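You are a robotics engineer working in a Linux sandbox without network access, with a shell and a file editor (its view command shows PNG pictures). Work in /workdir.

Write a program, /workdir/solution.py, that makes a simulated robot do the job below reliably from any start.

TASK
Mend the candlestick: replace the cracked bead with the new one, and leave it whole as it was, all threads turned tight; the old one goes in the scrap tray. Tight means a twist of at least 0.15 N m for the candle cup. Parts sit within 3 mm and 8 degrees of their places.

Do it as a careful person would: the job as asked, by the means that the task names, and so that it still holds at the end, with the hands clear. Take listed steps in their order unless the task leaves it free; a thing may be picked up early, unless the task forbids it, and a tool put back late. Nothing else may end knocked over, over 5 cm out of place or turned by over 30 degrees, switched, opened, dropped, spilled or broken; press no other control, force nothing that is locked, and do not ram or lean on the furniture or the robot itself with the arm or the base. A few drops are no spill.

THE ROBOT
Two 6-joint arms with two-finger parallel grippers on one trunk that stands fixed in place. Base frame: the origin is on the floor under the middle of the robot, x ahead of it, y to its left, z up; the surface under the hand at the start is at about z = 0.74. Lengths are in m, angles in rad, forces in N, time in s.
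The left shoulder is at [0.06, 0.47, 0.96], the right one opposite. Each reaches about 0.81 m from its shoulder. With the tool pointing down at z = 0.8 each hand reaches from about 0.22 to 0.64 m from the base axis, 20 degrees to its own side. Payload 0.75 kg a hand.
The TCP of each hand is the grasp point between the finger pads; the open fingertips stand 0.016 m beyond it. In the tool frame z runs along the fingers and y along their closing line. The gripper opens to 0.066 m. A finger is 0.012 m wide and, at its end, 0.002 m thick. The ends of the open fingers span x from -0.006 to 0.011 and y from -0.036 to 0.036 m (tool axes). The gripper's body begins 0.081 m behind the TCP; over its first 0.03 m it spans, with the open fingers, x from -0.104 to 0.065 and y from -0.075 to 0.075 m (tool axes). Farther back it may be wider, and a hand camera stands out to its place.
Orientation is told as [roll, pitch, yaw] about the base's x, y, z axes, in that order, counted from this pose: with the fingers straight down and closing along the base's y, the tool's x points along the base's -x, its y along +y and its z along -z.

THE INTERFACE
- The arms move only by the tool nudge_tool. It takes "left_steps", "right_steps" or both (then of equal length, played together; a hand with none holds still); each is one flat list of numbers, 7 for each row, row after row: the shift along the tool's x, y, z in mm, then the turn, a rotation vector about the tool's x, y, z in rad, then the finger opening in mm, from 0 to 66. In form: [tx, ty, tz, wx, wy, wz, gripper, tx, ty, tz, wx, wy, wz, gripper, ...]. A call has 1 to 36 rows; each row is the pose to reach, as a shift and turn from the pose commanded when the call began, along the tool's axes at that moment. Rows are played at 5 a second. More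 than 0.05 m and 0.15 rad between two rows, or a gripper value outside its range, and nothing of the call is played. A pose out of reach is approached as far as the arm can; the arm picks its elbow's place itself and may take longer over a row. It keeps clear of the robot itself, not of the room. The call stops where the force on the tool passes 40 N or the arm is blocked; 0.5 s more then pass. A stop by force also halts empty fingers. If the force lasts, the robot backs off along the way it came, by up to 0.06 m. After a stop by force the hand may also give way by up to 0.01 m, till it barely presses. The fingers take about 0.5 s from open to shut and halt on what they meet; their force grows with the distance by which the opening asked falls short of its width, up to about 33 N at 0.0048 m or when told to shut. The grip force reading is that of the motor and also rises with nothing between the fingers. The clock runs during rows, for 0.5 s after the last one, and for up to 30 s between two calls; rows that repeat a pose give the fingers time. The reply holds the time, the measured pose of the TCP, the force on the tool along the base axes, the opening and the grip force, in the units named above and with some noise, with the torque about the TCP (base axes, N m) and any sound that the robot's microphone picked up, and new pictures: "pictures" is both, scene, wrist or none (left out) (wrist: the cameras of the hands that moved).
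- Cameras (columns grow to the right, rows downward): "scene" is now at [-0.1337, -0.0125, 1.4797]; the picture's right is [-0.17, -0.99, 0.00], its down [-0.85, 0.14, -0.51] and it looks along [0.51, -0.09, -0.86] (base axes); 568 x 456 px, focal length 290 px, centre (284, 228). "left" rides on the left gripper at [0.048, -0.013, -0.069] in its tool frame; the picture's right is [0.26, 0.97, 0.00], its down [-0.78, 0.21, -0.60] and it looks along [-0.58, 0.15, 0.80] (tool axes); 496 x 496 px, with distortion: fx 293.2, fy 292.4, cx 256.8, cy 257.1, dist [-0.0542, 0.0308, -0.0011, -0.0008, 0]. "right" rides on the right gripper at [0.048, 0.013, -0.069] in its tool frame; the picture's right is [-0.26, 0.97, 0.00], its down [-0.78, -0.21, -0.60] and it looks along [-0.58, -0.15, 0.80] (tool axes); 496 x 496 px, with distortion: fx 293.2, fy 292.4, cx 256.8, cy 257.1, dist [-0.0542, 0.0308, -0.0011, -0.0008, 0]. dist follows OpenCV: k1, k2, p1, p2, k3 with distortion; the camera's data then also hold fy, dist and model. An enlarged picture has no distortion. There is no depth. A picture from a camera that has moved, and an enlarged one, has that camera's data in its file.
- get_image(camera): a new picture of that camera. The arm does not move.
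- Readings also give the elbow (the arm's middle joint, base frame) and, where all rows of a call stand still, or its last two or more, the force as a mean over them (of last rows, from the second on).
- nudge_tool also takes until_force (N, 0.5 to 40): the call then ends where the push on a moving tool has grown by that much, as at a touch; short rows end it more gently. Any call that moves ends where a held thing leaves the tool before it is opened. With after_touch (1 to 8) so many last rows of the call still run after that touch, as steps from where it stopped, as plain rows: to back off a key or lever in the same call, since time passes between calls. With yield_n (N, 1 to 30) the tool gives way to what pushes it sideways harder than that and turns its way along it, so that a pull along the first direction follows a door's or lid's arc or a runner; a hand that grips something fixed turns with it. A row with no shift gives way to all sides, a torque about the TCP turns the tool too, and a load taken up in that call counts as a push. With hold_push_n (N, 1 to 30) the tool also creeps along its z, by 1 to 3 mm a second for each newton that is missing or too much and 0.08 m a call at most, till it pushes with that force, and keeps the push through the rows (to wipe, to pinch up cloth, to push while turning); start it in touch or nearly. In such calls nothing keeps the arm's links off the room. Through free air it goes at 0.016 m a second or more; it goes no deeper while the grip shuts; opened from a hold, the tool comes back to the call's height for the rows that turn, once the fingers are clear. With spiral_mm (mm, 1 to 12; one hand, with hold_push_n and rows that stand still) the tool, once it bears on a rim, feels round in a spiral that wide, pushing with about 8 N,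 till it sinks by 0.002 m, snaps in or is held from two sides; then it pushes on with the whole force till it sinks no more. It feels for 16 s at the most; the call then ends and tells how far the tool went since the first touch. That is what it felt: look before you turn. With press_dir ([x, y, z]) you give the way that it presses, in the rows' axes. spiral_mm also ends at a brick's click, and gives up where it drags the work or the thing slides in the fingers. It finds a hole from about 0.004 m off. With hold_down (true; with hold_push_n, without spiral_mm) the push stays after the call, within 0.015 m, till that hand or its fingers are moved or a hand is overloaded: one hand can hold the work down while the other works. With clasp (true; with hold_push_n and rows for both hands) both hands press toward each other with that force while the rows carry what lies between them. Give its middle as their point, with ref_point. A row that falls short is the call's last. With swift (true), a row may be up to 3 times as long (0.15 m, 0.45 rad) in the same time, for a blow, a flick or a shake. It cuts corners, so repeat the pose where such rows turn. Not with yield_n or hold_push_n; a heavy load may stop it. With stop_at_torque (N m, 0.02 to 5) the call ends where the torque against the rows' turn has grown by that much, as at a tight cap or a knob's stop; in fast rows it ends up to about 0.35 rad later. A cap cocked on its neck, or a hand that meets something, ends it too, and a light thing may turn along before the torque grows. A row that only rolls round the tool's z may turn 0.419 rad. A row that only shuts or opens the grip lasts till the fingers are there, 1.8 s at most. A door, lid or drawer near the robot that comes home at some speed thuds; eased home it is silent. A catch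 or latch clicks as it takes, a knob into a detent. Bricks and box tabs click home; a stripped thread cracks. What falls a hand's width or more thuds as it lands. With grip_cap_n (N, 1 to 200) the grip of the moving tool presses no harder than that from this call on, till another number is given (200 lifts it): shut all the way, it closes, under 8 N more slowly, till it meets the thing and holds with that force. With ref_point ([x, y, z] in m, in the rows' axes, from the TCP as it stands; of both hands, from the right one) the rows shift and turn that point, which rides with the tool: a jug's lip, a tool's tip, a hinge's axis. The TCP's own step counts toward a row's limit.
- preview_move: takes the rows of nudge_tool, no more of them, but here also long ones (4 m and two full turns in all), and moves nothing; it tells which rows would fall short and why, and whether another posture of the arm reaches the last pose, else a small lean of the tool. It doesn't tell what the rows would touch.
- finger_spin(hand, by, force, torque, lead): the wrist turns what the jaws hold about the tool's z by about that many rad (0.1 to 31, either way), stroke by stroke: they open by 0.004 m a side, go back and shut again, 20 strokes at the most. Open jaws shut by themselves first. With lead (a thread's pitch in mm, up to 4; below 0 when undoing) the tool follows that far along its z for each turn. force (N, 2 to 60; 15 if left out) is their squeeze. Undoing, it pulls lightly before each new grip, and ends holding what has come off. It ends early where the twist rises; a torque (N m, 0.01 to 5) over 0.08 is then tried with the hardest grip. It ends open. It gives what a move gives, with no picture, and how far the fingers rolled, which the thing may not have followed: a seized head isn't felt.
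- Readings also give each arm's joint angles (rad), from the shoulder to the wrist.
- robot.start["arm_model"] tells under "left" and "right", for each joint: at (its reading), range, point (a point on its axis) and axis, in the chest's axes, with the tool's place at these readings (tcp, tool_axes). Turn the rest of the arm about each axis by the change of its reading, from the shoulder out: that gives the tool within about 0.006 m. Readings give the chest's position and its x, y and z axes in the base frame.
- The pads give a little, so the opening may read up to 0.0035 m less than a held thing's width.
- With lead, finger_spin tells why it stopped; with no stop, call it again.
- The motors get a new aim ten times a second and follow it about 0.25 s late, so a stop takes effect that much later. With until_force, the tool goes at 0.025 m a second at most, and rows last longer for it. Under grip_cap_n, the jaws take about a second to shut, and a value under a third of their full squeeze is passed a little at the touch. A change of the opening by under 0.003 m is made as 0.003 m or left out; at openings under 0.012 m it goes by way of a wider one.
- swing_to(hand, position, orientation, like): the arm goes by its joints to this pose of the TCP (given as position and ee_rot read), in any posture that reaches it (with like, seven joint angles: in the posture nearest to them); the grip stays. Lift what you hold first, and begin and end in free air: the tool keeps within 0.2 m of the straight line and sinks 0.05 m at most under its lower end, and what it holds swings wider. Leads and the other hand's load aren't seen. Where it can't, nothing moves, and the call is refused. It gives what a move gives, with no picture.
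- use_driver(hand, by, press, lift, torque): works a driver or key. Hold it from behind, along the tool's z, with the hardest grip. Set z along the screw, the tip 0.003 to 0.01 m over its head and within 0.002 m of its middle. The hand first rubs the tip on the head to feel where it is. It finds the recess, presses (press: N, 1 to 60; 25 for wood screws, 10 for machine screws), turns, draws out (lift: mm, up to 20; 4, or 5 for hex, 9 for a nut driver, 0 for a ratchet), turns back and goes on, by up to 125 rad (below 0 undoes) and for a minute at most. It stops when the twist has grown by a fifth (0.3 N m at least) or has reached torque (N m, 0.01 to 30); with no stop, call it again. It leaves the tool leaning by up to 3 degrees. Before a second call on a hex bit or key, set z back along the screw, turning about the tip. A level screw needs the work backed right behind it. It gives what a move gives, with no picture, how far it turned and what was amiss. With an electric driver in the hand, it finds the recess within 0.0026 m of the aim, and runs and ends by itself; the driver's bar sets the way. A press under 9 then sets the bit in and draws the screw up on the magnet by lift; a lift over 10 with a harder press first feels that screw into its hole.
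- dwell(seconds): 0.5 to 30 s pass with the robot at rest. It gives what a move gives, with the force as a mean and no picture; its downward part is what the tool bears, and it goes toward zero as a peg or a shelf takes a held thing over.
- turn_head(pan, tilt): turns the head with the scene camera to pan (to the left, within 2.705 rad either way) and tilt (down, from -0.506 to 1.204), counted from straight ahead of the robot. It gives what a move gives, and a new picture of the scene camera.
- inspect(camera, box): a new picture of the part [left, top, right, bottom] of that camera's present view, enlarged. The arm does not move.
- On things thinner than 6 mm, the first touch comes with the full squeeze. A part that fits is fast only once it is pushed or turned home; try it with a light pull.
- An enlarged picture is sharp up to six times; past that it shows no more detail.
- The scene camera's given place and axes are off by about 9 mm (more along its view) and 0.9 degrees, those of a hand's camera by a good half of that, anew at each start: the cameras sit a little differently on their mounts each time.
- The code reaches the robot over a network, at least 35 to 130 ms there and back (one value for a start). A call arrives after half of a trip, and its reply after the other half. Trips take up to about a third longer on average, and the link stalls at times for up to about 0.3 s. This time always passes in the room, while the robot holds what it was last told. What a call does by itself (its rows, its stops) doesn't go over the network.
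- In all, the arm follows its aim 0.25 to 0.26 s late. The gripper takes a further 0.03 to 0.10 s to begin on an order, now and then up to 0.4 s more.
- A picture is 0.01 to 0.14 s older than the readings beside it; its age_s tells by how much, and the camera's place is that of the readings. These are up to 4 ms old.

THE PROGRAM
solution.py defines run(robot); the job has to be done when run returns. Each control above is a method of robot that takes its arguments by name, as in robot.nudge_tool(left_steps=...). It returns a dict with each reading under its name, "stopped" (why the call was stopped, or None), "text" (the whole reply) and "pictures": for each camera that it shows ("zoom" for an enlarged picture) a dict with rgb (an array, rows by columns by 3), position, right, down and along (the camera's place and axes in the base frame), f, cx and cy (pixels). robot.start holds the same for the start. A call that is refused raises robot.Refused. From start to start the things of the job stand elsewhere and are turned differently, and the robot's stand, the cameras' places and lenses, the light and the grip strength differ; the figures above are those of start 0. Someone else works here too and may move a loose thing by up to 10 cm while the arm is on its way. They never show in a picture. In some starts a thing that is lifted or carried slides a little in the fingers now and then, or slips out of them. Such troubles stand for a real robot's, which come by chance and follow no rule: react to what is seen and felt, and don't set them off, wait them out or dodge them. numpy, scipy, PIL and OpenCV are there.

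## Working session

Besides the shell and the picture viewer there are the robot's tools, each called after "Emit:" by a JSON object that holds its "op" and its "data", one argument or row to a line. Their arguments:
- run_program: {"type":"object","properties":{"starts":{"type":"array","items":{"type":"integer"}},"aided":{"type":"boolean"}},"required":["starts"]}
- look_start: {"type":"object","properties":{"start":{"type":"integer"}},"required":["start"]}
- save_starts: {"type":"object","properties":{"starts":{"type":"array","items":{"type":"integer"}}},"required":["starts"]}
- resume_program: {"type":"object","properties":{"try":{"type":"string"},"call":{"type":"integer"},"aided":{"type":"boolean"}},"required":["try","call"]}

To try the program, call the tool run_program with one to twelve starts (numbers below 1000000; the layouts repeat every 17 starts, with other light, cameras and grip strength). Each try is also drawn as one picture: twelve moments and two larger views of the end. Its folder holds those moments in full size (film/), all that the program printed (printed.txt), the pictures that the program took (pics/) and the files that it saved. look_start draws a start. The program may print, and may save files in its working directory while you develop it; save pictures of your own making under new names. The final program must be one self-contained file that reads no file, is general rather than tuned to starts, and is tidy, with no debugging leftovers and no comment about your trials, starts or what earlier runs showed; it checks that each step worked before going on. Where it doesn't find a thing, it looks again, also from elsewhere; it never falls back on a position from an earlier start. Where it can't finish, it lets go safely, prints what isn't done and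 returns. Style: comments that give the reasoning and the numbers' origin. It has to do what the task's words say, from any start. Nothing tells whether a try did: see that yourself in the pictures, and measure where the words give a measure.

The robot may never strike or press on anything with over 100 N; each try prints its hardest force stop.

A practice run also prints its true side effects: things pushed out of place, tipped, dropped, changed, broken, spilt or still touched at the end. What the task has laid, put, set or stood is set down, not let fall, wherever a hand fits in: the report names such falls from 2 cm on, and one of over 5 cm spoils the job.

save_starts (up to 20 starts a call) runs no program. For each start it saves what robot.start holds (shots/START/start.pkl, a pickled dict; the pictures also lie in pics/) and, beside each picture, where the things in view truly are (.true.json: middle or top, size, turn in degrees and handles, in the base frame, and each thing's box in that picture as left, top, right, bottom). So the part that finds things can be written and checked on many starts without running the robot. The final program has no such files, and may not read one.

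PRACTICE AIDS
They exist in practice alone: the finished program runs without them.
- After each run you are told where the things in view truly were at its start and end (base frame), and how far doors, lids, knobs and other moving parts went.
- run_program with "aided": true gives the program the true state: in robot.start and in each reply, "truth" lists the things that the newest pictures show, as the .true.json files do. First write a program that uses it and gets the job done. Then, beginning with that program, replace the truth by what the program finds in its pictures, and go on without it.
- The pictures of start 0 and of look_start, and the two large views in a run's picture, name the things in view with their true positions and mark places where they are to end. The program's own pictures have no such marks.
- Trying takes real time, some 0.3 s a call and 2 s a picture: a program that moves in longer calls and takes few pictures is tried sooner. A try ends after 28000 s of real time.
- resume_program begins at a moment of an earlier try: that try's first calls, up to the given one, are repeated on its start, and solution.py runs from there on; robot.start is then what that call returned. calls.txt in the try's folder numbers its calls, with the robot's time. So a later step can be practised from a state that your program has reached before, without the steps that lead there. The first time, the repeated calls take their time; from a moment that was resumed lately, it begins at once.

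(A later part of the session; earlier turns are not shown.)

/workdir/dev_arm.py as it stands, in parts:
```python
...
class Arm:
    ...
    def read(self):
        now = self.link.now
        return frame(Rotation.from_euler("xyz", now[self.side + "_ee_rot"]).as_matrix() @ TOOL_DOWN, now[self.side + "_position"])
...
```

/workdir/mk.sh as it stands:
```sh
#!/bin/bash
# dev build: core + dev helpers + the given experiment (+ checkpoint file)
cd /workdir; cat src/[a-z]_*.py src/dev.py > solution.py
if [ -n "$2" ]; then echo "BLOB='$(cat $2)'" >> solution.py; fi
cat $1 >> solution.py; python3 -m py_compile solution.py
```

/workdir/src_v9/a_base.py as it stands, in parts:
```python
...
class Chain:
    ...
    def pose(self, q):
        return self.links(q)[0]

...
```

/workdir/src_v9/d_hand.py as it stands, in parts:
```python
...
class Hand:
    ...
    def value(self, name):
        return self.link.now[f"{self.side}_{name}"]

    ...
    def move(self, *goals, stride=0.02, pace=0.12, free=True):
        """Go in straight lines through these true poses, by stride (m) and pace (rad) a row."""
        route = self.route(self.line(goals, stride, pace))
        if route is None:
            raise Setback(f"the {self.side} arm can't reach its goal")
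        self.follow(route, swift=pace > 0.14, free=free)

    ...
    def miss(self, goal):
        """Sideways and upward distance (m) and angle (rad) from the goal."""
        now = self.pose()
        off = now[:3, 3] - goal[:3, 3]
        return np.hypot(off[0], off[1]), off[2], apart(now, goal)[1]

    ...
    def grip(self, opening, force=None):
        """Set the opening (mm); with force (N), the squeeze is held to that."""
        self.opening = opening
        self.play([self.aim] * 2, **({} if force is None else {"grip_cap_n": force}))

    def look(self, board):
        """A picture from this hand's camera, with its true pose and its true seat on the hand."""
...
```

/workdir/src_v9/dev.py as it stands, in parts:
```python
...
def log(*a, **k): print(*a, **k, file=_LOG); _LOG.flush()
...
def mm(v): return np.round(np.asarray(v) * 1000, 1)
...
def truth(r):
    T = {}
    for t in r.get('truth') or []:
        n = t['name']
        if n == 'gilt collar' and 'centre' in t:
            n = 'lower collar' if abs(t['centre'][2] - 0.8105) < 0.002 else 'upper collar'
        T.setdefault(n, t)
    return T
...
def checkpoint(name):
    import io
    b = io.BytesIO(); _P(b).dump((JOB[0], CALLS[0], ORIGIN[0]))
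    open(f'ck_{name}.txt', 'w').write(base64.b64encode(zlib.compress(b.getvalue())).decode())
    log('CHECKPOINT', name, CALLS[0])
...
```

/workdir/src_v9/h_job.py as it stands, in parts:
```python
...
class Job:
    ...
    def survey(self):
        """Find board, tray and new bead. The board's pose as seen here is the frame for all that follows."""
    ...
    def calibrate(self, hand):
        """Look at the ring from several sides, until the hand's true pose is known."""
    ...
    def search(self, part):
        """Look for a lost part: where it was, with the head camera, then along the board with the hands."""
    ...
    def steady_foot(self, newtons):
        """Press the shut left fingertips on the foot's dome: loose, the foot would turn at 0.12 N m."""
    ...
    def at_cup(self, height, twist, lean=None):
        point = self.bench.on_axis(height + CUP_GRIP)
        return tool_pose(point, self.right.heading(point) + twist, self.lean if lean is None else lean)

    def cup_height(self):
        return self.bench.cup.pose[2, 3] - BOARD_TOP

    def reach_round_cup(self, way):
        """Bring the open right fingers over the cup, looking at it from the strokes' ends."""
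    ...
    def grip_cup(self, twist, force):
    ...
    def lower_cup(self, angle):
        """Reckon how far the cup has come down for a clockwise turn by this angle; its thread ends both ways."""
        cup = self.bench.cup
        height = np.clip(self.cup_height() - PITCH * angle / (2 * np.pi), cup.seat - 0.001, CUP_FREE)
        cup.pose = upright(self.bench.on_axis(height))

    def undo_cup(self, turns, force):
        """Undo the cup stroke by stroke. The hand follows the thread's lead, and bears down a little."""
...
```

```bash
cd /workdir; cat src/g_bench.py
```

```text
ROD, LOOSE, TRAY, HELD, LOST = "on the rod", "on the bench", "in the tray", "held", "lost"
ROD_TIP = 0.113         # above the board
FINGERTIP = 0.016       # beyond the TCP
PAD_MIDDLE, PAD_HALF = 0.003, 0.0055        # the pads' middle line lies this far along the tool's x
STAND_OFF = upright([0, 0, -0.07])          # where a hand waits before it takes a part from the other
STEEPEST = 0.86         # rad from the vertical: leaning farther, the gripper's body meets the board
FROM_BELOW = 1.75       # rad from a part's top: held so, it leaves 25 mm of room for the other gripper
UPRIGHT, INVERTED = np.eye(3), np.diag([-1.0, 1.0, -1.0])


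class Part:
    """A part of the candlestick, and where it is."""

    def __init__(self, name, shape, width, seat, waist, depth):
        self.name, self.shape, self.width = name, shape, width
        self.seat = seat            # height of its underside above the board when it is on the rod
        self.waist = waist          # the fingers squeeze it this far above its underside,
        self.depth = depth          # and their tips reach this far past that point
        self.opening = min(66.0, 1000 * width + 15)
        self.place, self.pose = ROD, None       # its origin is in its underside, z along its axis
        self.seen = False           # in the newest picture
        self.doubtful = False       # it has fallen or sits askew: it wants a close look while it rests
        self.fallen = False         # since it was last set down
        self.last = None            # where it was lost
        self.mirages = []           # where it then seemed to be, and wasn't
        self.picks = self.flips = 0
        self.vain_grasps = []       # the hand's poses in the tries to take it, since it was last taken
        self.top_face = None        # a bead's marbling, as first seen
        # how it may come to rest: on either end, propped on something, or on its side unless it is flat
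        slopes = [(0.35, 6), (np.pi - 0.35, 6)] + ([] if shape.flat else [(np.pi / 2, 20)])
        self.attitudes = [UPRIGHT, INVERTED] + [turn(2 * np.pi * k / count * UP) @ turn([0, slope, 0])
                                                for slope, count in slopes for k in range(count)]

    def grasp(self, angle, depth):
        """Its pose in tool axes when the fingers come at this angle to its axis: 0 from its top, pi from below."""
        if abs(np.cos(angle)) > 0.6:    # it stands on one end, and the tips keep 2 mm off the floor
            room = self.waist if np.cos(angle) > 0 else self.shape.height - self.waist
            depth = min(depth, (room - 0.002 - PAD_HALF * abs(np.sin(angle))) / abs(np.cos(angle)))
        return inverse(tool_pose(self.waist * UP, 0.0, angle) @ upright([-PAD_MIDDLE, 0, depth - FINGERTIP]))

    def attitudes_for(self, held):
        """The attitudes of rest in which a hand that holds it like this is nearest to the vertical."""
        slope = min(map(tilt, self.attitudes), key=lambda slope: abs(np.pi - tilt(held) - slope))
        return [R for R in self.attitudes if abs(tilt(R) - slope) < 0.01]

    def middle(self):
        return self.shape.middle(self.pose)

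    def lose(self, point):
        self.place, self.last = LOST, point

    def may_stay_inverted(self):
        """Collar and bead fit either way up, so after four tries to turn one over it is taken as it is."""
        return self.flips >= 4 and self.shape in (COLLAR, BEAD)

    def tell_ends_apart(self, view, close):
        """Settle which end is up, by what the close picture shows of that end."""
        shape, sighting, poses = self.shape, Sighting(view, view.pose, self.shape), []
        for R in (self.pose[:3, :3], self.pose[:3, :3] @ INVERTED):
            _, pose = sighting.slide(shape.posed(R, self.middle()), np.eye(3)[:2], 0.004)
            poses.append(shape.posed(R, shape.middle(sighting.refine(pose, [0.001, 0.001, 0.0003, 0.002, 0.002])[1])))
        on_head, standing = sorted(poses, key=lambda pose: pose[2, 2])
        sighting = Sighting(close, close.pose, shape)
        if shape.telltale is None:
            # however it is turned, the same face correlates by over 0.75, and the other by under 0.56
            face = sighting.marbling(standing)
            self.top_face = face if self.top_face is None else self.top_face
            stands = np.fft.irfft((face * self.top_face.conj()).sum(0)).max() > 0.65
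        elif shape.telltale[1] > 0:
            stands = sighting.sharpness(standing) > 2
        else:
            stands = sighting.sharpness(on_head) < 2
        self.pose = standing if stands or self.may_stay_inverted() else on_head


@functools.lru_cache
def gripper_points(opening):
    """Points on the skin of the gripper, in tool axes. Its body is a cross within the given bounds."""
    def box(*spans):
        grid = np.array(list(itertools.product(*[np.linspace(a, b, int((b - a) / 9) + 2) for a, b in spans])))
        return grid[(grid[..., None] == np.array(spans)).any((1, 2))]

    boxes = [box((-28, 28), (-75, 75), (-111, -81)),        # the fingers' rail
             box((-104, -28), (-25, 25), (-130, -81)),      # a bracket
             box((28, 68), (-28, 28), (-95, -62)),          # the camera
             box((-36, 36), (-36, 36), (-235, -111))]       # motor and wrist
    for back in range(0, 97, 6):    # a finger widens toward the body as its edges do in the pictures
        finger = box((-2 - back / 3, 9 + back / 6), (back / 12, 2 + 0.42 * back), (16 - back, 16 - back))
        boxes += [(finger + [0, opening / 2, 0]) * [1, side, 1] for side in (-1, 1)]
    return np.unique(np.vstack(boxes), axis=0) / 1000


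class Block:
    """Something in the way: an upright block with rounded corners, solid from its top down."""

    def __init__(self, pose, top, radius=0.0, half=(0.0, 0.0)):
        self.pose, self.top, self.radius, self.half = pose, top, radius, np.array(half)

    def across(self, points):
        """How far these points lie outside it, seen from above."""
        beyond = np.abs((points - self.pose[:3, 3]) @ self.pose[:3, :2]) - self.half
        return np.linalg.norm(np.maximum(beyond, 0), axis=-1) + np.minimum(beyond.max(-1), 0) - self.radius

    def gap(self, points):
        across, above = self.across(points), points[:, 2] - self.top
        return (np.hypot(np.maximum(across, 0), np.maximum(above, 0)) + np.minimum(np.maximum(across, above), 0)).min()


class Bench:
    """What stands where, as last seen, and how a hand gets about among it."""

    def __init__(self):
        self.board = self.tray = self.foot = None
        # widths as the fingers read them; seats as measured in pictures from the side
        self.cup = Part("candle cup", CUP, 0.027, 0.102, 0.025, 0.008)
        self.pan = Part("drip pan", PAN, 0.056, 0.098, 0.0075, 0.006)
        self.collar = Part("upper collar", COLLAR, 0.0265, 0.089, 0.0045, 0.006)
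        self.old_bead = Part("cracked bead", BEAD, 0.032, 0.063, 0.013, 0.009)
        self.new_bead = Part("new bead", BEAD, 0.032, 0.063, 0.013, 0.009)
        self.new_bead.place = LOST
        self.parts = [self.cup, self.pan, self.collar, self.old_bead, self.new_bead]
        self.other_hand = []        # blocks for a hand that stays in the way, holding the foot or a part

    def on_axis(self, height):
        return self.foot[:3, 3] + height * UP

    def is_next_for_rod(self, part):
        """Whether the rod carries just what goes under this part."""
        return sum(other.place == ROD for other in self.parts) == \
            len({other.seat for other in self.parts if other.seat < part.seat})

    def tray_floor(self):
        return Block(self.tray, BOARD_TOP + TRAY_FLOOR, half=TRAY_HALF)

    def floors(self):
        """The surfaces that things stand on, from the lowest up: table, board and the tray's floor."""
        return [Block(self.board, BOARD_TOP - BOARD_THICKNESS, half=(2.0, 2.0)),
                Block(self.board, BOARD_TOP, half=BOARD_HALF), self.tray_floor()]

    def levels(self, point, within):
        """The heights at which something may rest within this distance of the point; the foot's dome is one."""
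        heights = []
        for floor in self.floors() + [Block(self.foot, BOARD_TOP + 0.006, 0.038)]:
            outside = floor.across(point)
            if outside <= within:
                heights = [floor.top] + (heights if outside > -within else [])
        return heights

    def blocks(self, but=None):
        """Everything that stands on those surfaces, and the robot's own deck."""
        blocks = [Block(self.foot, BOARD_TOP + top, radius) for radius, top in
                  ((RING_RADIUS, 0.007), (0.03, 0.014), (0.014, 0.063), (0.003, ROD_TIP))]
        for part in self.parts:
            if part is not but and part.place in (ROD, LOOSE, TRAY):
                radius = np.hypot(part.shape.radius, np.sin(tilt(part.pose)) * part.shape.height / 2)
                top = part.middle()[2] + part.shape.below(np.pi - tilt(part.pose))
                blocks.append(Block(upright(part.middle()), top, radius))
        for x, y in ((1, 0), (-1, 0), (0, 1), (0, -1)):
            wall = self.tray @ upright([x * TRAY_HALF[0], y * TRAY_HALF[1], 0])
            blocks.append(Block(wall, BOARD_TOP + TRAY_RIM, 0.003, TRAY_HALF * [abs(y), abs(x)]))
        blocks.append(Block(self.board @ upright([0.044, 0.141, 0]), BOARD_TOP + 0.01, 0.005))   # the board's steel pin
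        # the deck is 0.836 m high, and the robot keeps its arms some 15 mm off it
        blocks.append(Block(np.eye(4), 0.851, half=(0.195, 0.6)))
        return blocks + self.other_hand

    def crowding(self, tool, opening, part=None):
        """0 if the gripper has 2 cm to spare around it at this pose, and infinite if it touches something."""
        points = apply(tool, gripper_points(opening))
        gaps = np.array([block.gap(points) for block in self.blocks(but=part)])
        # the fingertips alone may graze the floor
        if gaps.min() < 0.0005 or min(floor.gap(points) for floor in self.floors()) < -0.002:
            return np.inf
        return (np.maximum(1 - gaps / 0.02, 0) ** 2).sum()

    def keep_off(self, hand):
        """Have all other moves keep off this hand, as it stands now."""
        points = apply(hand.pose(), gripper_points(round(1000 * hand.gap())))
        self.other_hand = [Block(upright(point), point[2], 0.01) for point in points[::40]]

    def rise(self, part, pose):
        """How far the hand goes up from a part at this pose, so that either passes over the other or the rod."""
        if np.linalg.norm(pose[:3, 3] - self.on_axis(0.085)) < 0.03:
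            return max(BOARD_TOP + ROD_TIP - pose[2, 3], part.shape.height - part.waist + part.depth) + 0.012
        return max(part.shape.height, TRAY_RIM) + 0.012

    def stance(self, hand, part, held, pose, limit=np.inf):
        """The best pose of the hand with the part at this pose, after its cost; None if none is under the limit.

        The part is round, so any side of it will do.
        """
        def awkwardness(tool):
            return 0.15 * abs(hand.twist(tool)) + np.pi - tilt(tool) + 2 * abs(tool[2, 1])

        best = (limit, None)
        for tool in sorted((pose @ turned(k * np.pi / 10 * UP) @ inverse(held) for k in range(20)), key=awkwardness):
            cost = awkwardness(tool) if np.pi - tilt(tool) < STEEPEST and abs(hand.twist(tool)) < 2.5 else np.inf
            if cost < best[0]:
                cost += self.crowding(tool, part.opening, part)
            if cost < best[0]:
                cost += hand.strain(shifted(tool, self.rise(part, pose) * UP))
            if cost < best[0]:
                cost += hand.strain(tool)
            if cost < best[0]:
                best = (cost, tool)
        return best

    def parking(self, hand, part, held, attitude, limit):
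        """The best pose of the hand for leaving the part on a free spot of the board, after its cost.

        Best are the spots on the robot's side of the rod, where the right hand reaches them well.
        """
        blocks, spots, best = self.blocks(but=part), [], (limit, None)
        bounds = BOARD_HALF - part.shape.radius - 0.012
        for x, y in itertools.product(*[np.arange(-bound, bound, 0.02) for bound in bounds]):
            point = apply(self.board, [x, y, 0])
            gaps = np.array([block.across(point) for block in blocks]) - part.shape.radius
            if gaps.min() > 0.015:
                far = np.hypot(x + 0.07, y + 0.12)
                spots.append((3 * far + (np.maximum(1 - gaps / 0.045, 0) ** 2).sum(), tuple(point)))
        for cost, point in sorted(spots):
            if cost < best[0]:
                more, tool = self.stance(hand, part, held, part.shape.resting(attitude, point), best[0] - cost)
                if tool is not None:
                    best = (cost + more, tool)
        return best

    def next_stop(self, hand, part, held, place, limit=np.inf):
        """Where a part that is held like this goes on its way to this place: cost, place and the hand's pose.

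        At best it is stood upright at its place, else on a free spot. Failing that it is left askew or
        lying, where the hands get at it better. The pose is None if nothing costs less than the limit.
        """
        angle, askew = np.pi - tilt(held), part.attitudes_for(held)[::2]
        for detour, stop, attitudes, allowed in (
                (0, ROD, [UPRIGHT], place == ROD and angle < 0.65 and not part.doubtful),
                (0, TRAY, [UPRIGHT], place == TRAY and angle < STEEPEST),
                (2, TRAY, askew, place == TRAY),
                (3 * (place != LOOSE), LOOSE, [UPRIGHT], angle < STEEPEST),
                (12, LOOSE, askew, True)):
            best = (limit - detour, None)
            for R in attitudes if allowed and best[0] > 0 else ():
                if stop == LOOSE:
                    option = self.parking(hand, part, held, R, best[0])
                else:
                    point = self.on_axis(part.seat) if stop == ROD else self.tray[:3, 3] + TRAY_FLOOR * UP
                    option = self.stance(hand, part, held, part.shape.resting(R, point), best[0])
                best = best if option[1] is None else option
            if best[1] is not None:
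                return best[0] + detour, stop, best[1]
        return np.inf, None, None

    def meeting(self, giver, taker, part):
        """The poses of two hands that pass a part in the air, low over the board; None if there are none.

        The taker comes from the part's top, with its fingers closing at right angles to the giver's.
        Either hand needs room to draw back.
        """
        def effort(hand, tool, limit):
            cost = 0.0
            for pose in (tool, tool @ STAND_OFF):
                cost += self.crowding(pose, part.opening) if cost < limit else np.inf
                cost += hand.strain(pose) if cost < limit else np.inf
            return cost

        best, side = (np.inf, None), np.sign(taker.chain.shoulder[1])
        places = itertools.product((0.14, 0.17, 0.2, 0.23), (0.33, 0.39, 0.45), (0.05, 0.0, -0.05))
        for (height, x, y), slope, roll in itertools.product(places, (0.0, 0.3, 0.6), np.arange(8) * np.pi / 4):
            pose = frame(turn([side * (slope - np.pi / 2), 0, 0]) @ turn(roll * UP), [x, y, BOARD_TOP + height])
            give, cost = pose @ inverse(giver.held), 5 * height
            cost += effort(giver, give, best[0] - cost)
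            for cross in (np.pi / 2, -np.pi / 2) if cost < best[0] else ():
                take = pose @ turned(cross * UP) @ inverse(part.grasp(0.0, part.depth))
                more = effort(taker, take, best[0] - cost)
                if cost + more < best[0]:
                    best = (cost + more, (give, take))
        return best[1]

    def travel(self, hand, goal):
        """Take the hand to this pose by the lowest way that keeps 15 mm from everything."""
        if not hand.aim_is_known:
            with contextlib.suppress(hand.link.robot.Refused):
                hand.swing(hand.aim)
        points = gripper_points(max(hand.opening, round(1000 * hand.gap())))
        if hand.part is not None:
            rims = [circle(hand.part.shape.radius, z, 16)[0] for z in (0.0, hand.part.shape.height)]
            points = np.vstack([points, apply(hand.held, np.vstack(rims))])
        blocks = self.blocks() + self.floors()

        def gaps(tool):
            moved = apply(tool, points)
            return np.array([block.gap(moved) for block in blocks])

        def raised(tool, height, pull):
            """Far out, the arm gains height only by drawing in."""
            lift = max(height - tool[2, 3], 0.0)
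            return shifted(tool, lift * (UP - pull * turn(hand.heading(tool[:3, 3]) * UP)[:, 0]))

        start = hand.pose()
        least = np.minimum(np.minimum(gaps(start), gaps(goal)) - 0.002, 0.015)
        for height in min(start[2, 3], goal[2, 3]) + np.arange(0, 0.26, 0.02):
            for pull in (0.0, 0.4, 0.8):
                corners = [raised(end, height, pull) for end in (start, goal) if end[2, 3] < height]
                route = hand.arcs(corners + [goal])
                if route is not None and all((gaps(hand.calibration.tool(q)) >= least).all() for q in route):
                    return hand.follow(route)
        raise Setback(f"the {hand.side} hand finds no free way")

    def spot(self, view, part, middle, radius, attitudes):
        """The pose of a part that rests within radius of middle in this picture, in one of these attitudes; or None."""
        shape, sighting, matches = part.shape, Sighting(view, view.pose, part.shape), []
        half = min(radius, shape.radius, 16 * sighting.pixel_size(middle))
        count = int(np.ceil((radius - half) / (2 * half)))
        steps = np.linspace(-half, half, 7)
        square = np.array([[x, y, shape.height / 2] for x in steps for y in steps])
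        for x, y in itertools.product(2 * half * np.arange(-count, count + 1), repeat=2):
            for level in self.levels(middle + [x, y, 0], half + 0.005) if np.hypot(x, y) < radius + half else ():
                point = np.array([middle[0] + x, middle[1] + y, level])
                if sighting.colour_share(point + square) > 0.1:
                    matches += [sighting.slide(shape.resting(R, point), np.eye(3)[:2], half) for R in attitudes]
        matches = [(score + sighting.stands_out(pose), pose) for score, pose in matches
                   if not self.mistaken(view, part, pose)]
        best = (REAL, None)
        for _, pose in sorted(matches, key=lambda match: -match[0])[:6 if len(attitudes) == 1 else 16]:
            if np.sin(tilt(pose)) < 0.01:
                merit, pose = sighting.refine(pose, [0.003, 0.003, 0.0005, 0.005, 0.005])
                pose = shape.posed(UPRIGHT if pose[2, 2] > 0 else INVERTED, shape.middle(pose))
                lowest = shape.middle(pose) - shape.height / 2 * UP
                merit *= min(abs(level - lowest[2]) for level in self.levels(lowest, 0.005)) < 0.003
            else:
                for _ in range(2):
                    merit, pose = sighting.refine(pose, [0.003, 0.003, 0.003, 0.15, 0.15])
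                merit -= 0.1        # with its freedom to tilt, any fit does that much better
            # edges alone also fit on the shiny foot, where the colour goes on all round
            merit += 0.6 * (sighting.stands_out(pose) - 0.4)
            if merit > best[0] and not self.mistaken(view, part, pose):
                best = (merit, pose)
        return best[1]

    def mistaken(self, view, part, pose):
        """Whether the part can't be at this pose, or something like it lies on the line of sight to it."""
        shape, middle, eye = part.shape, part.shape.middle(pose), view.pose[:3, 3]
        sight = unit(middle - eye)
        # a flat part may lie on the foot's dome, up to its stem; the others roll off
        nearest = 0.010 + 0.8 * shape.radius if shape.flat else 0.038
        on_foot = np.linalg.norm((middle - self.foot[:3, 3])[:2]) < nearest
        far_off = Block(self.board, BOARD_TOP, half=BOARD_HALF).across(middle) > 0.15       # the leaflet's drawings
        edge_on = shape.flat and abs(sight @ pose[:3, 2]) < 0.35                            # any label looks like that
        twins = [other.middle() for other in self.parts
                 if other is not part and other.shape is shape and other.place != LOST]
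        twins += [self.on_axis(height) for like, height in ((self.collar, 0.0585), (self.cup, 0.039)) if part is like]
        return on_foot or far_off or edge_on or \
            any(np.linalg.norm(np.cross(twin - eye, sight)) < 0.8 * shape.radius for twin in twins + part.mirages)

    def see_foot(self, view):
        """Update the foot's place within its ring. False if it isn't seen."""
        merit, pose = Sighting(view, view.pose, FOOT).refine(self.foot, [0.001, 0.001, 0.0003, 0.002, 0.002])
        if merit < REAL / 3:        # the pan and cup hide over half of its outline
            return False
        self.foot = upright(np.r_[pose[:2, 3], BOARD_TOP])
        return True

    def see_on_rod(self, view, part, heights):
        """The pose of a part that is on the rod at about one of these heights, or None."""
        sighting = Sighting(view, view.pose, part.shape)
        matches = [sighting.slide(upright(self.on_axis(height)), np.eye(3)[:2], 0.002) for height in heights]
        merit, pose = max((sighting.refine(pose, [0.001, 0.001, 0.001, 0.005, 0.005]) for _, pose in matches),
                          key=lambda fit: fit[0])
        return upright(pose[:3, 3]) if merit > REAL else None
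```

```bash
cd /workdir; ls runs | tail -20; ls runs/054_start824; cat seq.py; sed -n 1,110p runs/054_start824/calls.txt | cut -c1-160
```

```text
046_start928
047_start928
048_start928
049_start928
050_start928
051_start7
051_start928
052_start61
052_start77
052_start84
052_start90
053_start90
054_start101
054_start1031
054_start1136
054_start1342
054_start308
054_start824
055_start824
056_start824
calls.txt
film
film.png
pics
printed.txt
solution.py
import sys
L=[l.split() for l in open(f'/workdir/runs/{sys.argv[1]}/calls.txt') if l[0].isdigit()]
s='';n=0
for c,t,_,k in [l[:4] for l in L]:
    if k=='nudge_tool': n+=1
    else:
        s+=(f'{n}n ' if n else '')+f'{k[:2]}#{c} '; n=0
print(s)
1 2.1 s swing_to
2 3.3 s nudge_tool
3 4.7 s swing_to
4 5.8 s nudge_tool
5 6.9 s turn_head
6 7.0 s get_image
7 7.3 s inspect
8 12.0 s nudge_tool
9 12.0 s get_image
10 14.9 s nudge_tool
11 15.0 s get_image
12 19.1 s nudge_tool
13 19.1 s get_image
14 22.0 s nudge_tool
15 22.0 s get_image
16 26.6 s nudge_tool
17 31.4 s nudge_tool
18 31.4 s get_image
19 34.6 s nudge_tool
20 34.7 s get_image
21 39.7 s nudge_tool
22 39.7 s get_image
23 43.0 s nudge_tool
24 43.1 s get_image
25 45.8 s nudge_tool
26 45.8 s get_image
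27 45.9 s inspect
28 49.8 s inspect
29 54.5 s nudge_tool
30 56.4 s nudge_tool
31 56.5 s get_image
32 58.8 s nudge_tool
33 58.8 s get_image
34 61.5 s nudge_tool
35 63.1 s nudge_tool
36 68.5 s nudge_tool
37 71.3 s nudge_tool
38 71.3 s get_image
39 74.4 s nudge_tool
40 74.4 s get_image
41 77.5 s nudge_tool
42 77.5 s get_image
43 79.2 s nudge_tool
44 80.6 s nudge_tool
45 82.5 s nudge_tool
46 83.7 s nudge_tool
47 87.9 s nudge_tool
48 89.0 s nudge_tool
49 93.2 s nudge_tool
50 95.0 s nudge_tool
51 99.2 s nudge_tool
52 100.5 s nudge_tool
53 104.6 s nudge_tool
54 106.2 s nudge_tool
55 110.4 s nudge_tool
56 111.6 s nudge_tool
57 115.8 s nudge_tool
58 117.5 s nudge_tool
59 121.7 s nudge_tool
60 122.8 s nudge_tool
61 127.0 s nudge_tool
62 128.8 s nudge_tool
63 133.0 s nudge_tool
64 134.1 s nudge_tool
65 138.3 s nudge_tool
66 139.7 s nudge_tool
67 141.2 s nudge_tool
68 145.4 s nudge_tool
69 146.6 s nudge_tool
70 150.8 s nudge_tool
71 152.1 s nudge_tool
72 153.7 s nudge_tool
73 157.9 s nudge_tool
74 159.0 s nudge_tool
75 163.3 s nudge_tool
76 164.7 s nudge_tool
77 166.2 s nudge_tool
78 170.4 s nudge_tool
79 171.6 s nudge_tool
80 173.5 s nudge_tool
81 173.6 s get_image
82 178.0 s nudge_tool
83 179.5 s nudge_tool
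84 181.5 s nudge_tool
85 182.6 s nudge_tool
86 186.8 s nudge_tool
87 188.0 s nudge_tool
88 192.1 s nudge_tool
89 193.7 s nudge_tool
90 197.9 s nudge_tool
91 199.0 s nudge_tool
92 203.2 s nudge_tool
93 205.3 s nudge_tool
94 206.5 s nudge_tool
95 208.5 s nudge_tool
96 213.7 s nudge_tool
97 217.5 s nudge_tool
98 219.4 s nudge_tool
99 221.3 s nudge_tool
100 221.4 s get_image
101 223.8 s nudge_tool
102 225.1 s nudge_tool
103 225.2 s get_image
104 227.9 s nudge_tool
105 229.4 s nudge_tool
106 235.0 s nudge_tool
107 237.8 s nudge_tool
108 237.8 s get_image
109 239.1 s nudge_tool
110 246.1 s nudge_tool
```

```bash
cd /workdir; cat src/dev.py; cat none.py; cat x52.py
```

```text
# ---------------- development only ----------------
import pickle, sys, base64, zlib, time, traceback
np.set_printoptions(precision=4, suppress=True, linewidth=170)
_LOG = open('log.txt', 'w')
def log(*a, **k): print(*a, **k, file=_LOG); _LOG.flush()
T0 = time.time(); SHOTS = []; CALLS = [0]; JOB = [None]; DEPTH = [0]; STACK = []
def mm(v): return np.round(np.asarray(v) * 1000, 1)
def keep(tag, view, hand=None, **more):
    d = dict(view.__dict__); d['rgb'] = cv2.imencode('.png', view.rgb.clip(0, 255).astype(np.uint8))[1]
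    SHOTS.append(dict(tag=tag, view=d, tool=None if hand is None else hand.pose(), gap=None if hand is None else hand.gap(), **more))
    return view
def dump(**more): pickle.dump((SHOTS, more), open('d.pkl', 'wb'))
def truth(r):
    T = {}
    for t in r.get('truth') or []:
        n = t['name']
        if n == 'gilt collar' and 'centre' in t:
            n = 'lower collar' if abs(t['centre'][2] - 0.8105) < 0.002 else 'upper collar'
        T.setdefault(n, t)
    return T
ORIGIN = [None]
def truth_line(r):
    T = truth(r); s = ''
    if ORIGIN[0] is None and 'candlestick foot' in T: ORIGIN[0] = np.array(T['candlestick foot']['centre']) * [1, 1, 0] + [0, 0, .752]
    for n in ('candlestick foot', 'candle cup', 'drip pan', 'upper collar', 'cracked bead', 'new bead'):
        t = T.get(n)
        if t and 'centre' in t and ORIGIN[0] is not None:
            s += f" | {n.split()[0] if 'bead' in n else n.split()[-1]} {mm(np.array(t['centre']) - ORIGIN[0])} y{t.get('yaw')} t{t.get('tilt')}"
    return s
_call = Link.call
def _counted(self, control, **a):
    CALLS[0] += 1
    r = _call(self, control, **a)
    ex = [l for l in r['text'].split('\n') if l and not l.startswith(('t:', 'left_', 'right_', 'chest', 'head pan', 'truth')) and 'joints allow' not in l and 'picture' not in l.lower()[:40] and 'camera' not in l.lower()[:40]]
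    if r.get('stopped') or 'out of reach' in r['text'] or any('sound' in l.lower() or 'heard' in l.lower() or 'thud' in l.lower() for l in ex):
        log('   ' * DEPTH[0], '!! call', CALLS[0], control, r.get('stopped'), ex)
    if r.get('truth'): self.truth = r
    return r
Link.call = _counted
def rel(p):
    b = JOB[0].bench
    return mm(apply(inverse(b.board), p)) if b.board is not None else mm(p)
def brief(a):
    if isinstance(a, Part): return a.name
    if isinstance(a, Hand): return a.side
    if isinstance(a, View): return 'view'
    if isinstance(a, np.ndarray) and a.shape == (4, 4):
        return f"T{rel(a[:3, 3])}z{np.round(a[:3, 2], 2)}" if a[2, 3] > 0.5 else f"H{mm(a[:3, 3])}z{np.round(a[:3, 2], 2)}"
    if isinstance(a, np.ndarray): return str(mm(a))
    if isinstance(a, (tuple, list)): return '(' + ', '.join(brief(x) for x in a) + ')'
    if isinstance(a, float): return f'{a:.4g}'
    return getattr(a, '__name__', None) or str(a)
def traced(cls, name, after=None, quiet=False):
    f = getattr(cls, name)
    @functools.wraps(f)
    def g(self, *a, **k):
        pad = '   ' * DEPTH[0]; t0 = time.process_time(); STACK.append(name)
        if not quiet: log(pad, f"> {name} {brief(a)} #{CALLS[0]} t={JOB[0].link.now['t']} r={time.time() - T0:.0f}")
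        DEPTH[0] += 1
        try:
            r = f(self, *a, **k)
        except Exception as e:
            log(pad, f"< {name} RAISED {type(e).__name__}: {e}")
            raise
        finally:
            DEPTH[0] -= 1; STACK.pop()
        s = after(self, r, *a, **k) if after else (brief(r) if r is not None else '')
        cpu = time.process_time() - t0
        if s or (quiet and cpu > 2): log(pad, f"< {name} {s}" + (f" cpu {cpu:.1f}" if quiet and cpu > 1 else ''))
        return r
    setattr(cls, name, g)
def _look(h, view, board):
    j = JOB[0]
    keep('/'.join(STACK), view, h, held=h.held if h.part else None, part=h.part.name if h.part else None, foot=j.bench.foot, board=j.bench.board, side=h.side,
         parts={p.name: (p.place, p.pose) for p in j.bench.parts}, truth=getattr(h.link, 'truth', {}).get('truth'))
    return f"shot {len(SHOTS) - 1} board {view.sees_board} fingers {h.fingers_seen} tcp {rel(h.pose()[:3, 3])} gap {h.gap()}" + truth_line(getattr(h.link, 'truth', {}))
def _force(h): return f"F {h.value('contact_force')} gap {h.gap()} gf {h.value('grasp_force')}"
def _move(h, r, *goals, **k):
    a, u, an = h.miss(goals[-1])
    return f"{h.side[0]} #{CALLS[0]} to {rel(goals[-1][:3, 3])} miss {a * 1000:.1f} {u * 1000:.1f} {an:.3f} " + _force(h) + (f" tq {-np.dot(h.value('wrist_torque'), h.reading()[:3, 2]):.2f}" if 'undo_cup' in STACK else '')
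def _mid(p): return f"{p.name} {p.place} mid {rel(p.middle())}"
def instrument():
    for n in ('survey', 'calibrate', 'search', 'bring', 'recover', 'plan', 'pick', 'put', 'let_go', 'set_down', 'thread', 'steady_foot', 'release_foot',
              'reach_round_cup', 'undo_cup', 'leave_cup', 'unscrew', 'tighten', 'give_up', 'examine', 'hand_over', 'at_foot'):
        if hasattr(Job, n): traced(Job, n)
    traced(Job, 'plan_strokes', lambda j, r: f"lean {j.lean} sweep {j.sweep:.2f}", quiet=True)
    traced(Job, 'sight', lambda j, r, h, p, *a, **k: f"{_mid(p)} off {mm(r)} foot {rel(j.bench.foot[:3, 3])}", quiet=True)
    traced(Job, 'see_held', lambda j, r, h: f"held mid {mm(apply(h.held, h.part.shape.height / 2 * UP))} axis {np.round(h.held[:3, 2], 3)} world mid {rel(apply(h.pose() @ h.held, h.part.shape.height / 2 * UP))} merits {np.round(MERITS[-9:], 2)}", quiet=True)
    traced(Job, 'overview', lambda j, r: (keep('overview', r), 'ok')[1] if r is not None else 'none', quiet=True)
    traced(Hand, 'look', _look, quiet=True)
    traced(Hand, 'move', _move, quiet=True)
    traced(Hand, 'press', lambda h, r, *a: _force(h) + f" tcp {rel(h.pose()[:3, 3])}", quiet=True)
    traced(Hand, 'grip', lambda h, r, *a, **k: f"{a} " + _force(h), quiet=True)
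    def cup_yaw(j):
        T = truth(j.link.now)
        return int((T['candle cup']['yaw'] - T['drip pan']['yaw']) % 360) if 'candle cup' in T and 'drip pan' in T else None
    TQ = []
    tq0 = Hand.torque
    def torque(h): TQ.append((tq0(h), cup_yaw(JOB[0]))); return TQ[-1][0]
    Hand.torque = torque
    def wound(j, r, twist):
        s = f"{twist:.1f} by {r[0]:.2f} most {r[1]:.2f} cup {TQ[0][1]}->{TQ[-1][1]} n {len(TQ)} " + (' '.join(f'{100 * t:.0f}' for t, _ in TQ[-20:]) if r[1] > DRAG else '')
        TQ.clear(); return s
    traced(Job, 'wind_up', wound, quiet=True)
    traced(Bench, 'travel', lambda b, r, h, g: _move(h, r, g) + f' twist {h.twist(g):.2f} q {np.round(h.joints(), 2)}', quiet=True)
    traced(Bench, 'spot', lambda b, r, v, p, m, rad, att: f"{p.name} r {rad} n {len(att)} " + ('none' if r is None else f"mid {rel(p.shape.middle(r))} axis {np.round(r[:3, 2], 2)}") + f" merits {np.round(sorted(MERITS)[::-1][:4], 2)}" if len(att) > 1 or rad > 0.2 or (r is not None and np.linalg.norm(p.shape.middle(r) - m) > 0.004) else '', quiet=True)
    g0 = Bench.spot
    def sp(*a): MERITS.clear(); return g0(*a)
    Bench.spot = sp
    f = Sighting.merit
    def merit(self, T, met):
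        r = f(self, T, met); MERITS.append(r); return r
    Sighting.merit = merit
    traced(Bench, 'see_on_rod', lambda b, r, v, p, hs: f"{p.name} {None if r is None else rel(r[:3, 3])} merits {np.round(MERITS[-len(hs):], 2)}", quiet=True)
    traced(Job, 'see_offered', lambda j, r, *a: f"{brief(r)} merits {np.round(MERITS[-3:], 2)}", quiet=True)
    traced(Sighting, 'sharpness', lambda s, r, T: (SHOTS[-1].update(showing=T), f"{r:.2f}")[1], quiet=True)
    traced(Hand, 'enlarge', lambda h, r, v, p, half: (keep('zoom/' + '/'.join(STACK), r, h, point=p, board=JOB[0].bench.board, truth=getattr(h.link, 'truth', {}).get('truth')), f"shot {len(SHOTS) - 1}")[1], quiet=True)
MERITS = []
_init = Job.__init__
def _jinit(self, robot):
    _init(self, robot); JOB[0] = self
    if robot.start.get('truth'): self.link.truth = robot.start; truth_line(robot.start)
Job.__init__ = _jinit

class _P(pickle.Pickler):
    def persistent_id(self, o):
        if isinstance(o, Link): return 'link'
        if isinstance(o, Shape): return [k for k in ('CUP', 'PAN', 'COLLAR', 'BEAD', 'FOOT') if globals()[k] is o][0]
        if isinstance(o, type) and o.__name__ in ('Job', 'Hand', 'Bench', 'Part', 'Block', 'Chain', 'Calibration'): return o.__name__
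def checkpoint(name):
    import io
    b = io.BytesIO(); _P(b).dump((JOB[0], CALLS[0], ORIGIN[0]))
    open(f'ck_{name}.txt', 'w').write(base64.b64encode(zlib.compress(b.getvalue())).decode())
    log('CHECKPOINT', name, CALLS[0])
def restore(robot, blob):
    import io
    link = Link(robot)
    class U(pickle.Unpickler):
        def persistent_load(self, k): return link if k == 'link' else globals()[k]
    JOB[0], CALLS[0], ORIGIN[0] = U(io.BytesIO(zlib.decompress(base64.b64decode(blob)))).load()
    link.hands = [JOB[0].right, JOB[0].left]
    return JOB[0]
def with_checkpoints():
    for n in ('bring', 'at_foot', 'examine'):
        def make(n, f):
            def g(self, *a):
                checkpoint(f"{CALLS[0]}_{n}_" + (a[0].name.split()[-1] if n != 'at_foot' else a[0].__name__))
                return f(self, *a)
            return g
        setattr(Job, n, make(n, getattr(Job, n)))
_run = run
def run(robot):
    instrument(); with_checkpoints(); t0 = time.time()
    try:
        body(robot)
    except Exception:
        log(traceback.format_exc()); print(traceback.format_exc()[-700:])
    finally:
        log('END', CALLS[0], JOB[0].link.now['t'], 'real', round(time.time() - t0), 'cpu', round(time.process_time()))
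        dump()
def body(robot): _run(robot)

def body(robot):
    j = restore(robot, BLOB); b = j.bench
    for p in b.parts: p.vain_grasps = []
    j.bring(b.cup, ROD)
    log('ON ROD', [(p.name, p.place) for p in b.parts])
    j.bring(b.old_bead, TRAY); j.use(None)
```

```bash
cd /workdir; ls runs/*/log.txt | wc -l; cat > an60.py <<'E'
import glob,re,sys
for f in sorted(glob.glob('runs/0[3-5]*/log.txt')):
    L=open(f).read().split('\n'); s=''; inside=False; n=0
    for l in L:
        if '> unscrew' in l: inside=True
        if inside and '< plan_strokes' in l: s+=l.split('plan_strokes')[1]+' |'
        if inside and '< move' in l and ' tq ' in l:
            m=re.search(r'miss ([\d.]+) (-?[\d.]+) ([\d.]+) F (\[.*?\]) gap ([\d.]+)',l)
            if float(m.group(5))<0.033: s+=f' {m.group(1)}/{m.group(2)}'
        if inside and '< sight' in l and '|' in s and '/' in s:
            m=re.search(r'mid \[(.*?)\]',l); s+=' H'+m.group(1).split()[2]+' ;'
        if '< unscrew' in l: inside=False
    if s:
        st=int(f.split('start')[1].split('/')[0]); print(f[5:-8], st%17, s)
E
python3 an60.py | cut -c1-250
```

```text
79
030_start18 1  lean 0.0 sweep 2.40 | 2.2/1.0 1.9/0.4 2.4/1.2 2.8/0.4 2.9/-0.3 1.5/0.2 H125.6 ;
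030_start22 5  lean 0.0 sweep 2.40 | 1.4/-0.1 0.8/1.7 0.6/0.8 0.4/1.2 0.5/0.8 0.7/2.5 0.6/-0.9 H125.4 ;
030_start24 7  lean 0.0 sweep 2.40 | 1.9/0.9 1.6/-0.4 1.2/-1.5 1.2/0.6 1.3/0.6 0.8/0.5 1.0/0.6 H124.6 ; 1.4/0.6 1.2/0.2 H124.7 ;
030_start38 4  lean 0.0 sweep 2.40 | 0.9/0.0 0.1/0.8 0.1/-0.4 0.5/0.5 1.3/-0.0 0.7/0.5 0.7/-0.3 H124.6 ;
031_start20 3  lean 0.3 sweep 1.20 | 0.9/-1.0 1.4/1.1 1.9/1.3 1.3/-2.9 1.5/-3.1 1.2/0.8 0.7/1.1 2.1/-0.1 2.1/2.2 1.6/-0.2 1.9/2.0 H124.1 ; 0.4/0.6 1.5/1.0 1.0/0.8 1.1/-0.8 H124.8 ;
031_start23 6  lean 0.0 sweep 2.40 | 2.0/0.9 1.7/0.7 1.9/0.3 1.5/0.9 1.3/-0.9 1.1/1.4 H124.9 ;
031_start25 8  lean 0.0 sweep 2.40 | 1.6/0.5 2.1/-1.1 1.3/-0.5 1.2/1.8 2.0/0.8 1.6/2.1 H125. ;
031_start28 11  lean 0.0 sweep 2.40 | 0.5/1.4 0.3/-1.0 0.8/0.8 0.4/1.2 0.7/1.2 0.6/1.7 0.8/0.5 H124.9 ;
031_start30 13  lean 0.0 sweep 2.40 | 2.1/-0.8 2.5/1.3 1.6/2.6 1.5/0.5 1.4/-0.2 2.0/0.4 H125.7 ;
031_start32 15  lean 0.3 sweep 1.20 | 1.9/0.7 1.2/2.6 1.9/-0.9 2.4/-0.1 2.6/-1.9 2.8/0.8 2.4/0.6 2.4/1.5 2.8/-1.6 2.3/0.2 1.8/0.0 3.2/2.4 H125. ;
031_start43 9  lean 0.0 sweep 2.40 | 1.4/0.7 0.5/-0.0 1.1/0.3 0.7/1.4 0.7/0.1 1.2/0.6 H124.7 ;
031_start50 16  lean 0.0 sweep 2.40 | 0.3/0.4 0.8/-0.6 1.4/-0.5 1.0/-0.7 0.1/1.4 0.6/0.5 H125.3 ;
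042_start51 0  lean 0.3 sweep 1.20 | 1.5/-1.2 2.1/-0.3 1.2/0.3 1.1/-1.4 0.9/-0.5 1.8/-0.4 1.0/-0.5 0.3/1.2 0.9/-4.0 1.1/0.8 1.5/0.2 0.5/2.6 H124.9 ;
042_start54 3  lean 0.3 sweep 1.20 | 0.8/0.5 0.5/-0.6 0.4/1.9 0.4/0.3 0.7/-0.8 0.7/-1.9 0.6/-0.2 0.9/1.9 0.5/-0.1 0.3/-0.9 0.8/2.3 0.5/2.2 H124.9 ;
042_start58 7  lean 0.0 sweep 2.40 | 3.6/0.7 3.1/-0.4 2.6/1.5 2.5/0.2 3.7/1.9 2.6/0.2 H124.7 ;
042_start67 16  lean 0.0 sweep 2.40 | 2.5/2.0 1.1/0.2 2.3/-0.7 1.1/0.6 1.3/0.9 0.9/0.4 H125.4 ;
052_start61 10  lean 0.0 sweep 2.40 | 0.6/0.6 1.0/0.9 0.2/0.1 1.3/1.5 0.1/0.6 0.6/1.5 0.5/1.5 0.8/-0.4 H124.7 ;
052_start77 9  lean 0.0 sweep 2.40 | 1.4/1.9 1.6/-1.3 0.7/-0.8 0.7/-0.2 1.4/-0.8 1.1/0.1 0.7/0.4 0.9/0.4 H125.2 ;
052_start84 16  lean 0.0 sweep 2.40 | 1.4/1.5 0.4/0.4 1.3/0.4 0.2/0.7 1.2/-0.5 0.8/0.7 0.3/0.8 0.5/0.1 H125.4 ;
052_start90 5  lean 0.0 sweep 2.40 | 3.1/-0.0 2.0/0.2 1.8/1.0 1.8/-0.3 1.8/1.1 1.6/2.4 1.9/0.6 H125.8 ;
```

```bash
cd /workdir; cat runs/056_start824/log.txt 2>/dev/null | cut -c1-260 | head -30; cat runs/056_start824/printed.txt | cut -c1-300 | head -30; tail -30 runs/056_start824/solution.py
```

```text
start [197.9, [0.4803, -0.0885, 0.8918], [0.0, 0.044, -3.138], [6.9, 6.2, 4.4], 0.0265, 18.3] {'drip pan': ([0.482, -0.097, 0.854], 0, -87.0), 'candle cup': ([0.48, -0.093, 0.879], 1, 120.0), 'candlestick foot': ([0.481, -0.097, 0.808], 0, -89.0)} []
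open [199.2, [0.4798, -0.089, 0.8918], [0.002, 0.042, -3.138], [-3.4, -2.2, -1.4], 0.0415, 0.3] {'drip pan': ([0.482, -0.097, 0.854], 0, -87.0), 'candle cup': ([0.479, -0.089, 0.877], 14, 121.0), 'candlestick foot': ([0.481, -0.097, 0.808], 0, -89.0)} []
def show(tag, r):
    T = {t["name"]: (t.get("centre"), t.get("tilt"), t.get("yaw")) for t in r.get("truth") or [] if t["name"] in ("candle cup", "drip pan", "candlestick foot")}
    print(tag, [r.get(k) for k in ("t", "right_position", "right_ee_rot", "right_contact_force", "right_finger_gap", "right_grasp_force")], T, [l for l in r["text"].split("\n") if "heard" in l or "stopped" in l])
def run(robot):
    show("start", robot.start)
    robot.get_image(camera="right")
    robot.get_image(camera="left")
    robot.inspect(camera="scene", box=[230, 190, 350, 300])
    show("open", robot.nudge_tool(right_steps=[0, 0, 0, 0, 0, 0, 42] * 2, pictures="wrist"))
    robot.get_image(camera="left")
    robot.inspect(camera="scene", box=[230, 190, 350, 300])
```

```bash
cd /workdir; cat > x60.py <<'E'
def true_off(j):
    T = truth(j.link.now)
    if 'candle cup' not in T or 'drip pan' not in T: return 'no truth'
    c, p = np.array(T['candle cup']['centre']), np.array(T['drip pan']['centre'])
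    return f"true {mm(c - p)} z {c[2]:.3f} t {T['candle cup']['tilt']}"
def stroke(j, mode, look):
    hand, b = j.right, j.bench
    j.grip_cup(-j.sweep, SPIN_FORCE)
    before = j.cup_height(); high = hand.miss(j.at_cup(before, -j.sweep))[1]
    j.lower_cup(-2 * j.sweep)
    goal = j.at_cup(j.cup_height() - 0.0005 if mode is None else j.cup_height() + high - mode, j.sweep)
    z0 = hand.pose()[2, 3]
    hand.move(goal, pace=j.pace, free=False)
    s = f"STROKE mode {mode} h {1000 * j.cup_height():.1f} high {1000 * high:.1f} rose {1000 * (hand.pose()[2, 3] - z0):.1f} miss {mm((hand.pose() - goal)[:3, 3])} F {hand.value('contact_force')} " + true_off(j)
    if look:
        STACK.append('STROKE'); hand.look(b.board); STACK.pop()
    hand.grip(b.cup.opening)
    log(s, '| open', true_off(j))
    return truth(j.link.now).get('candle cup', {}).get('tilt', 0) < 4
def body(robot):
    j = Job(robot); b = j.bench
    j.survey(); j.calibrate(j.right); j.calibrate(j.left)
    j.steady_foot(8); j.reach_round_cup(1)
    checkpoint('free')
    j.undo_cup(0.2, FULL_FORCE)
    j.undo_cup((CUP_FREE - j.cup_height()) / PITCH - 1.0, SPIN_FORCE)
    for mode in (0.0015, 0.003, None):
        for k in range(7):
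            if not stroke(j, mode, k < 3 and mode == 0.0015 or mode is None and k % 3 == 0): return
E
./mk.sh x60.py
```

```text
(no output)
```

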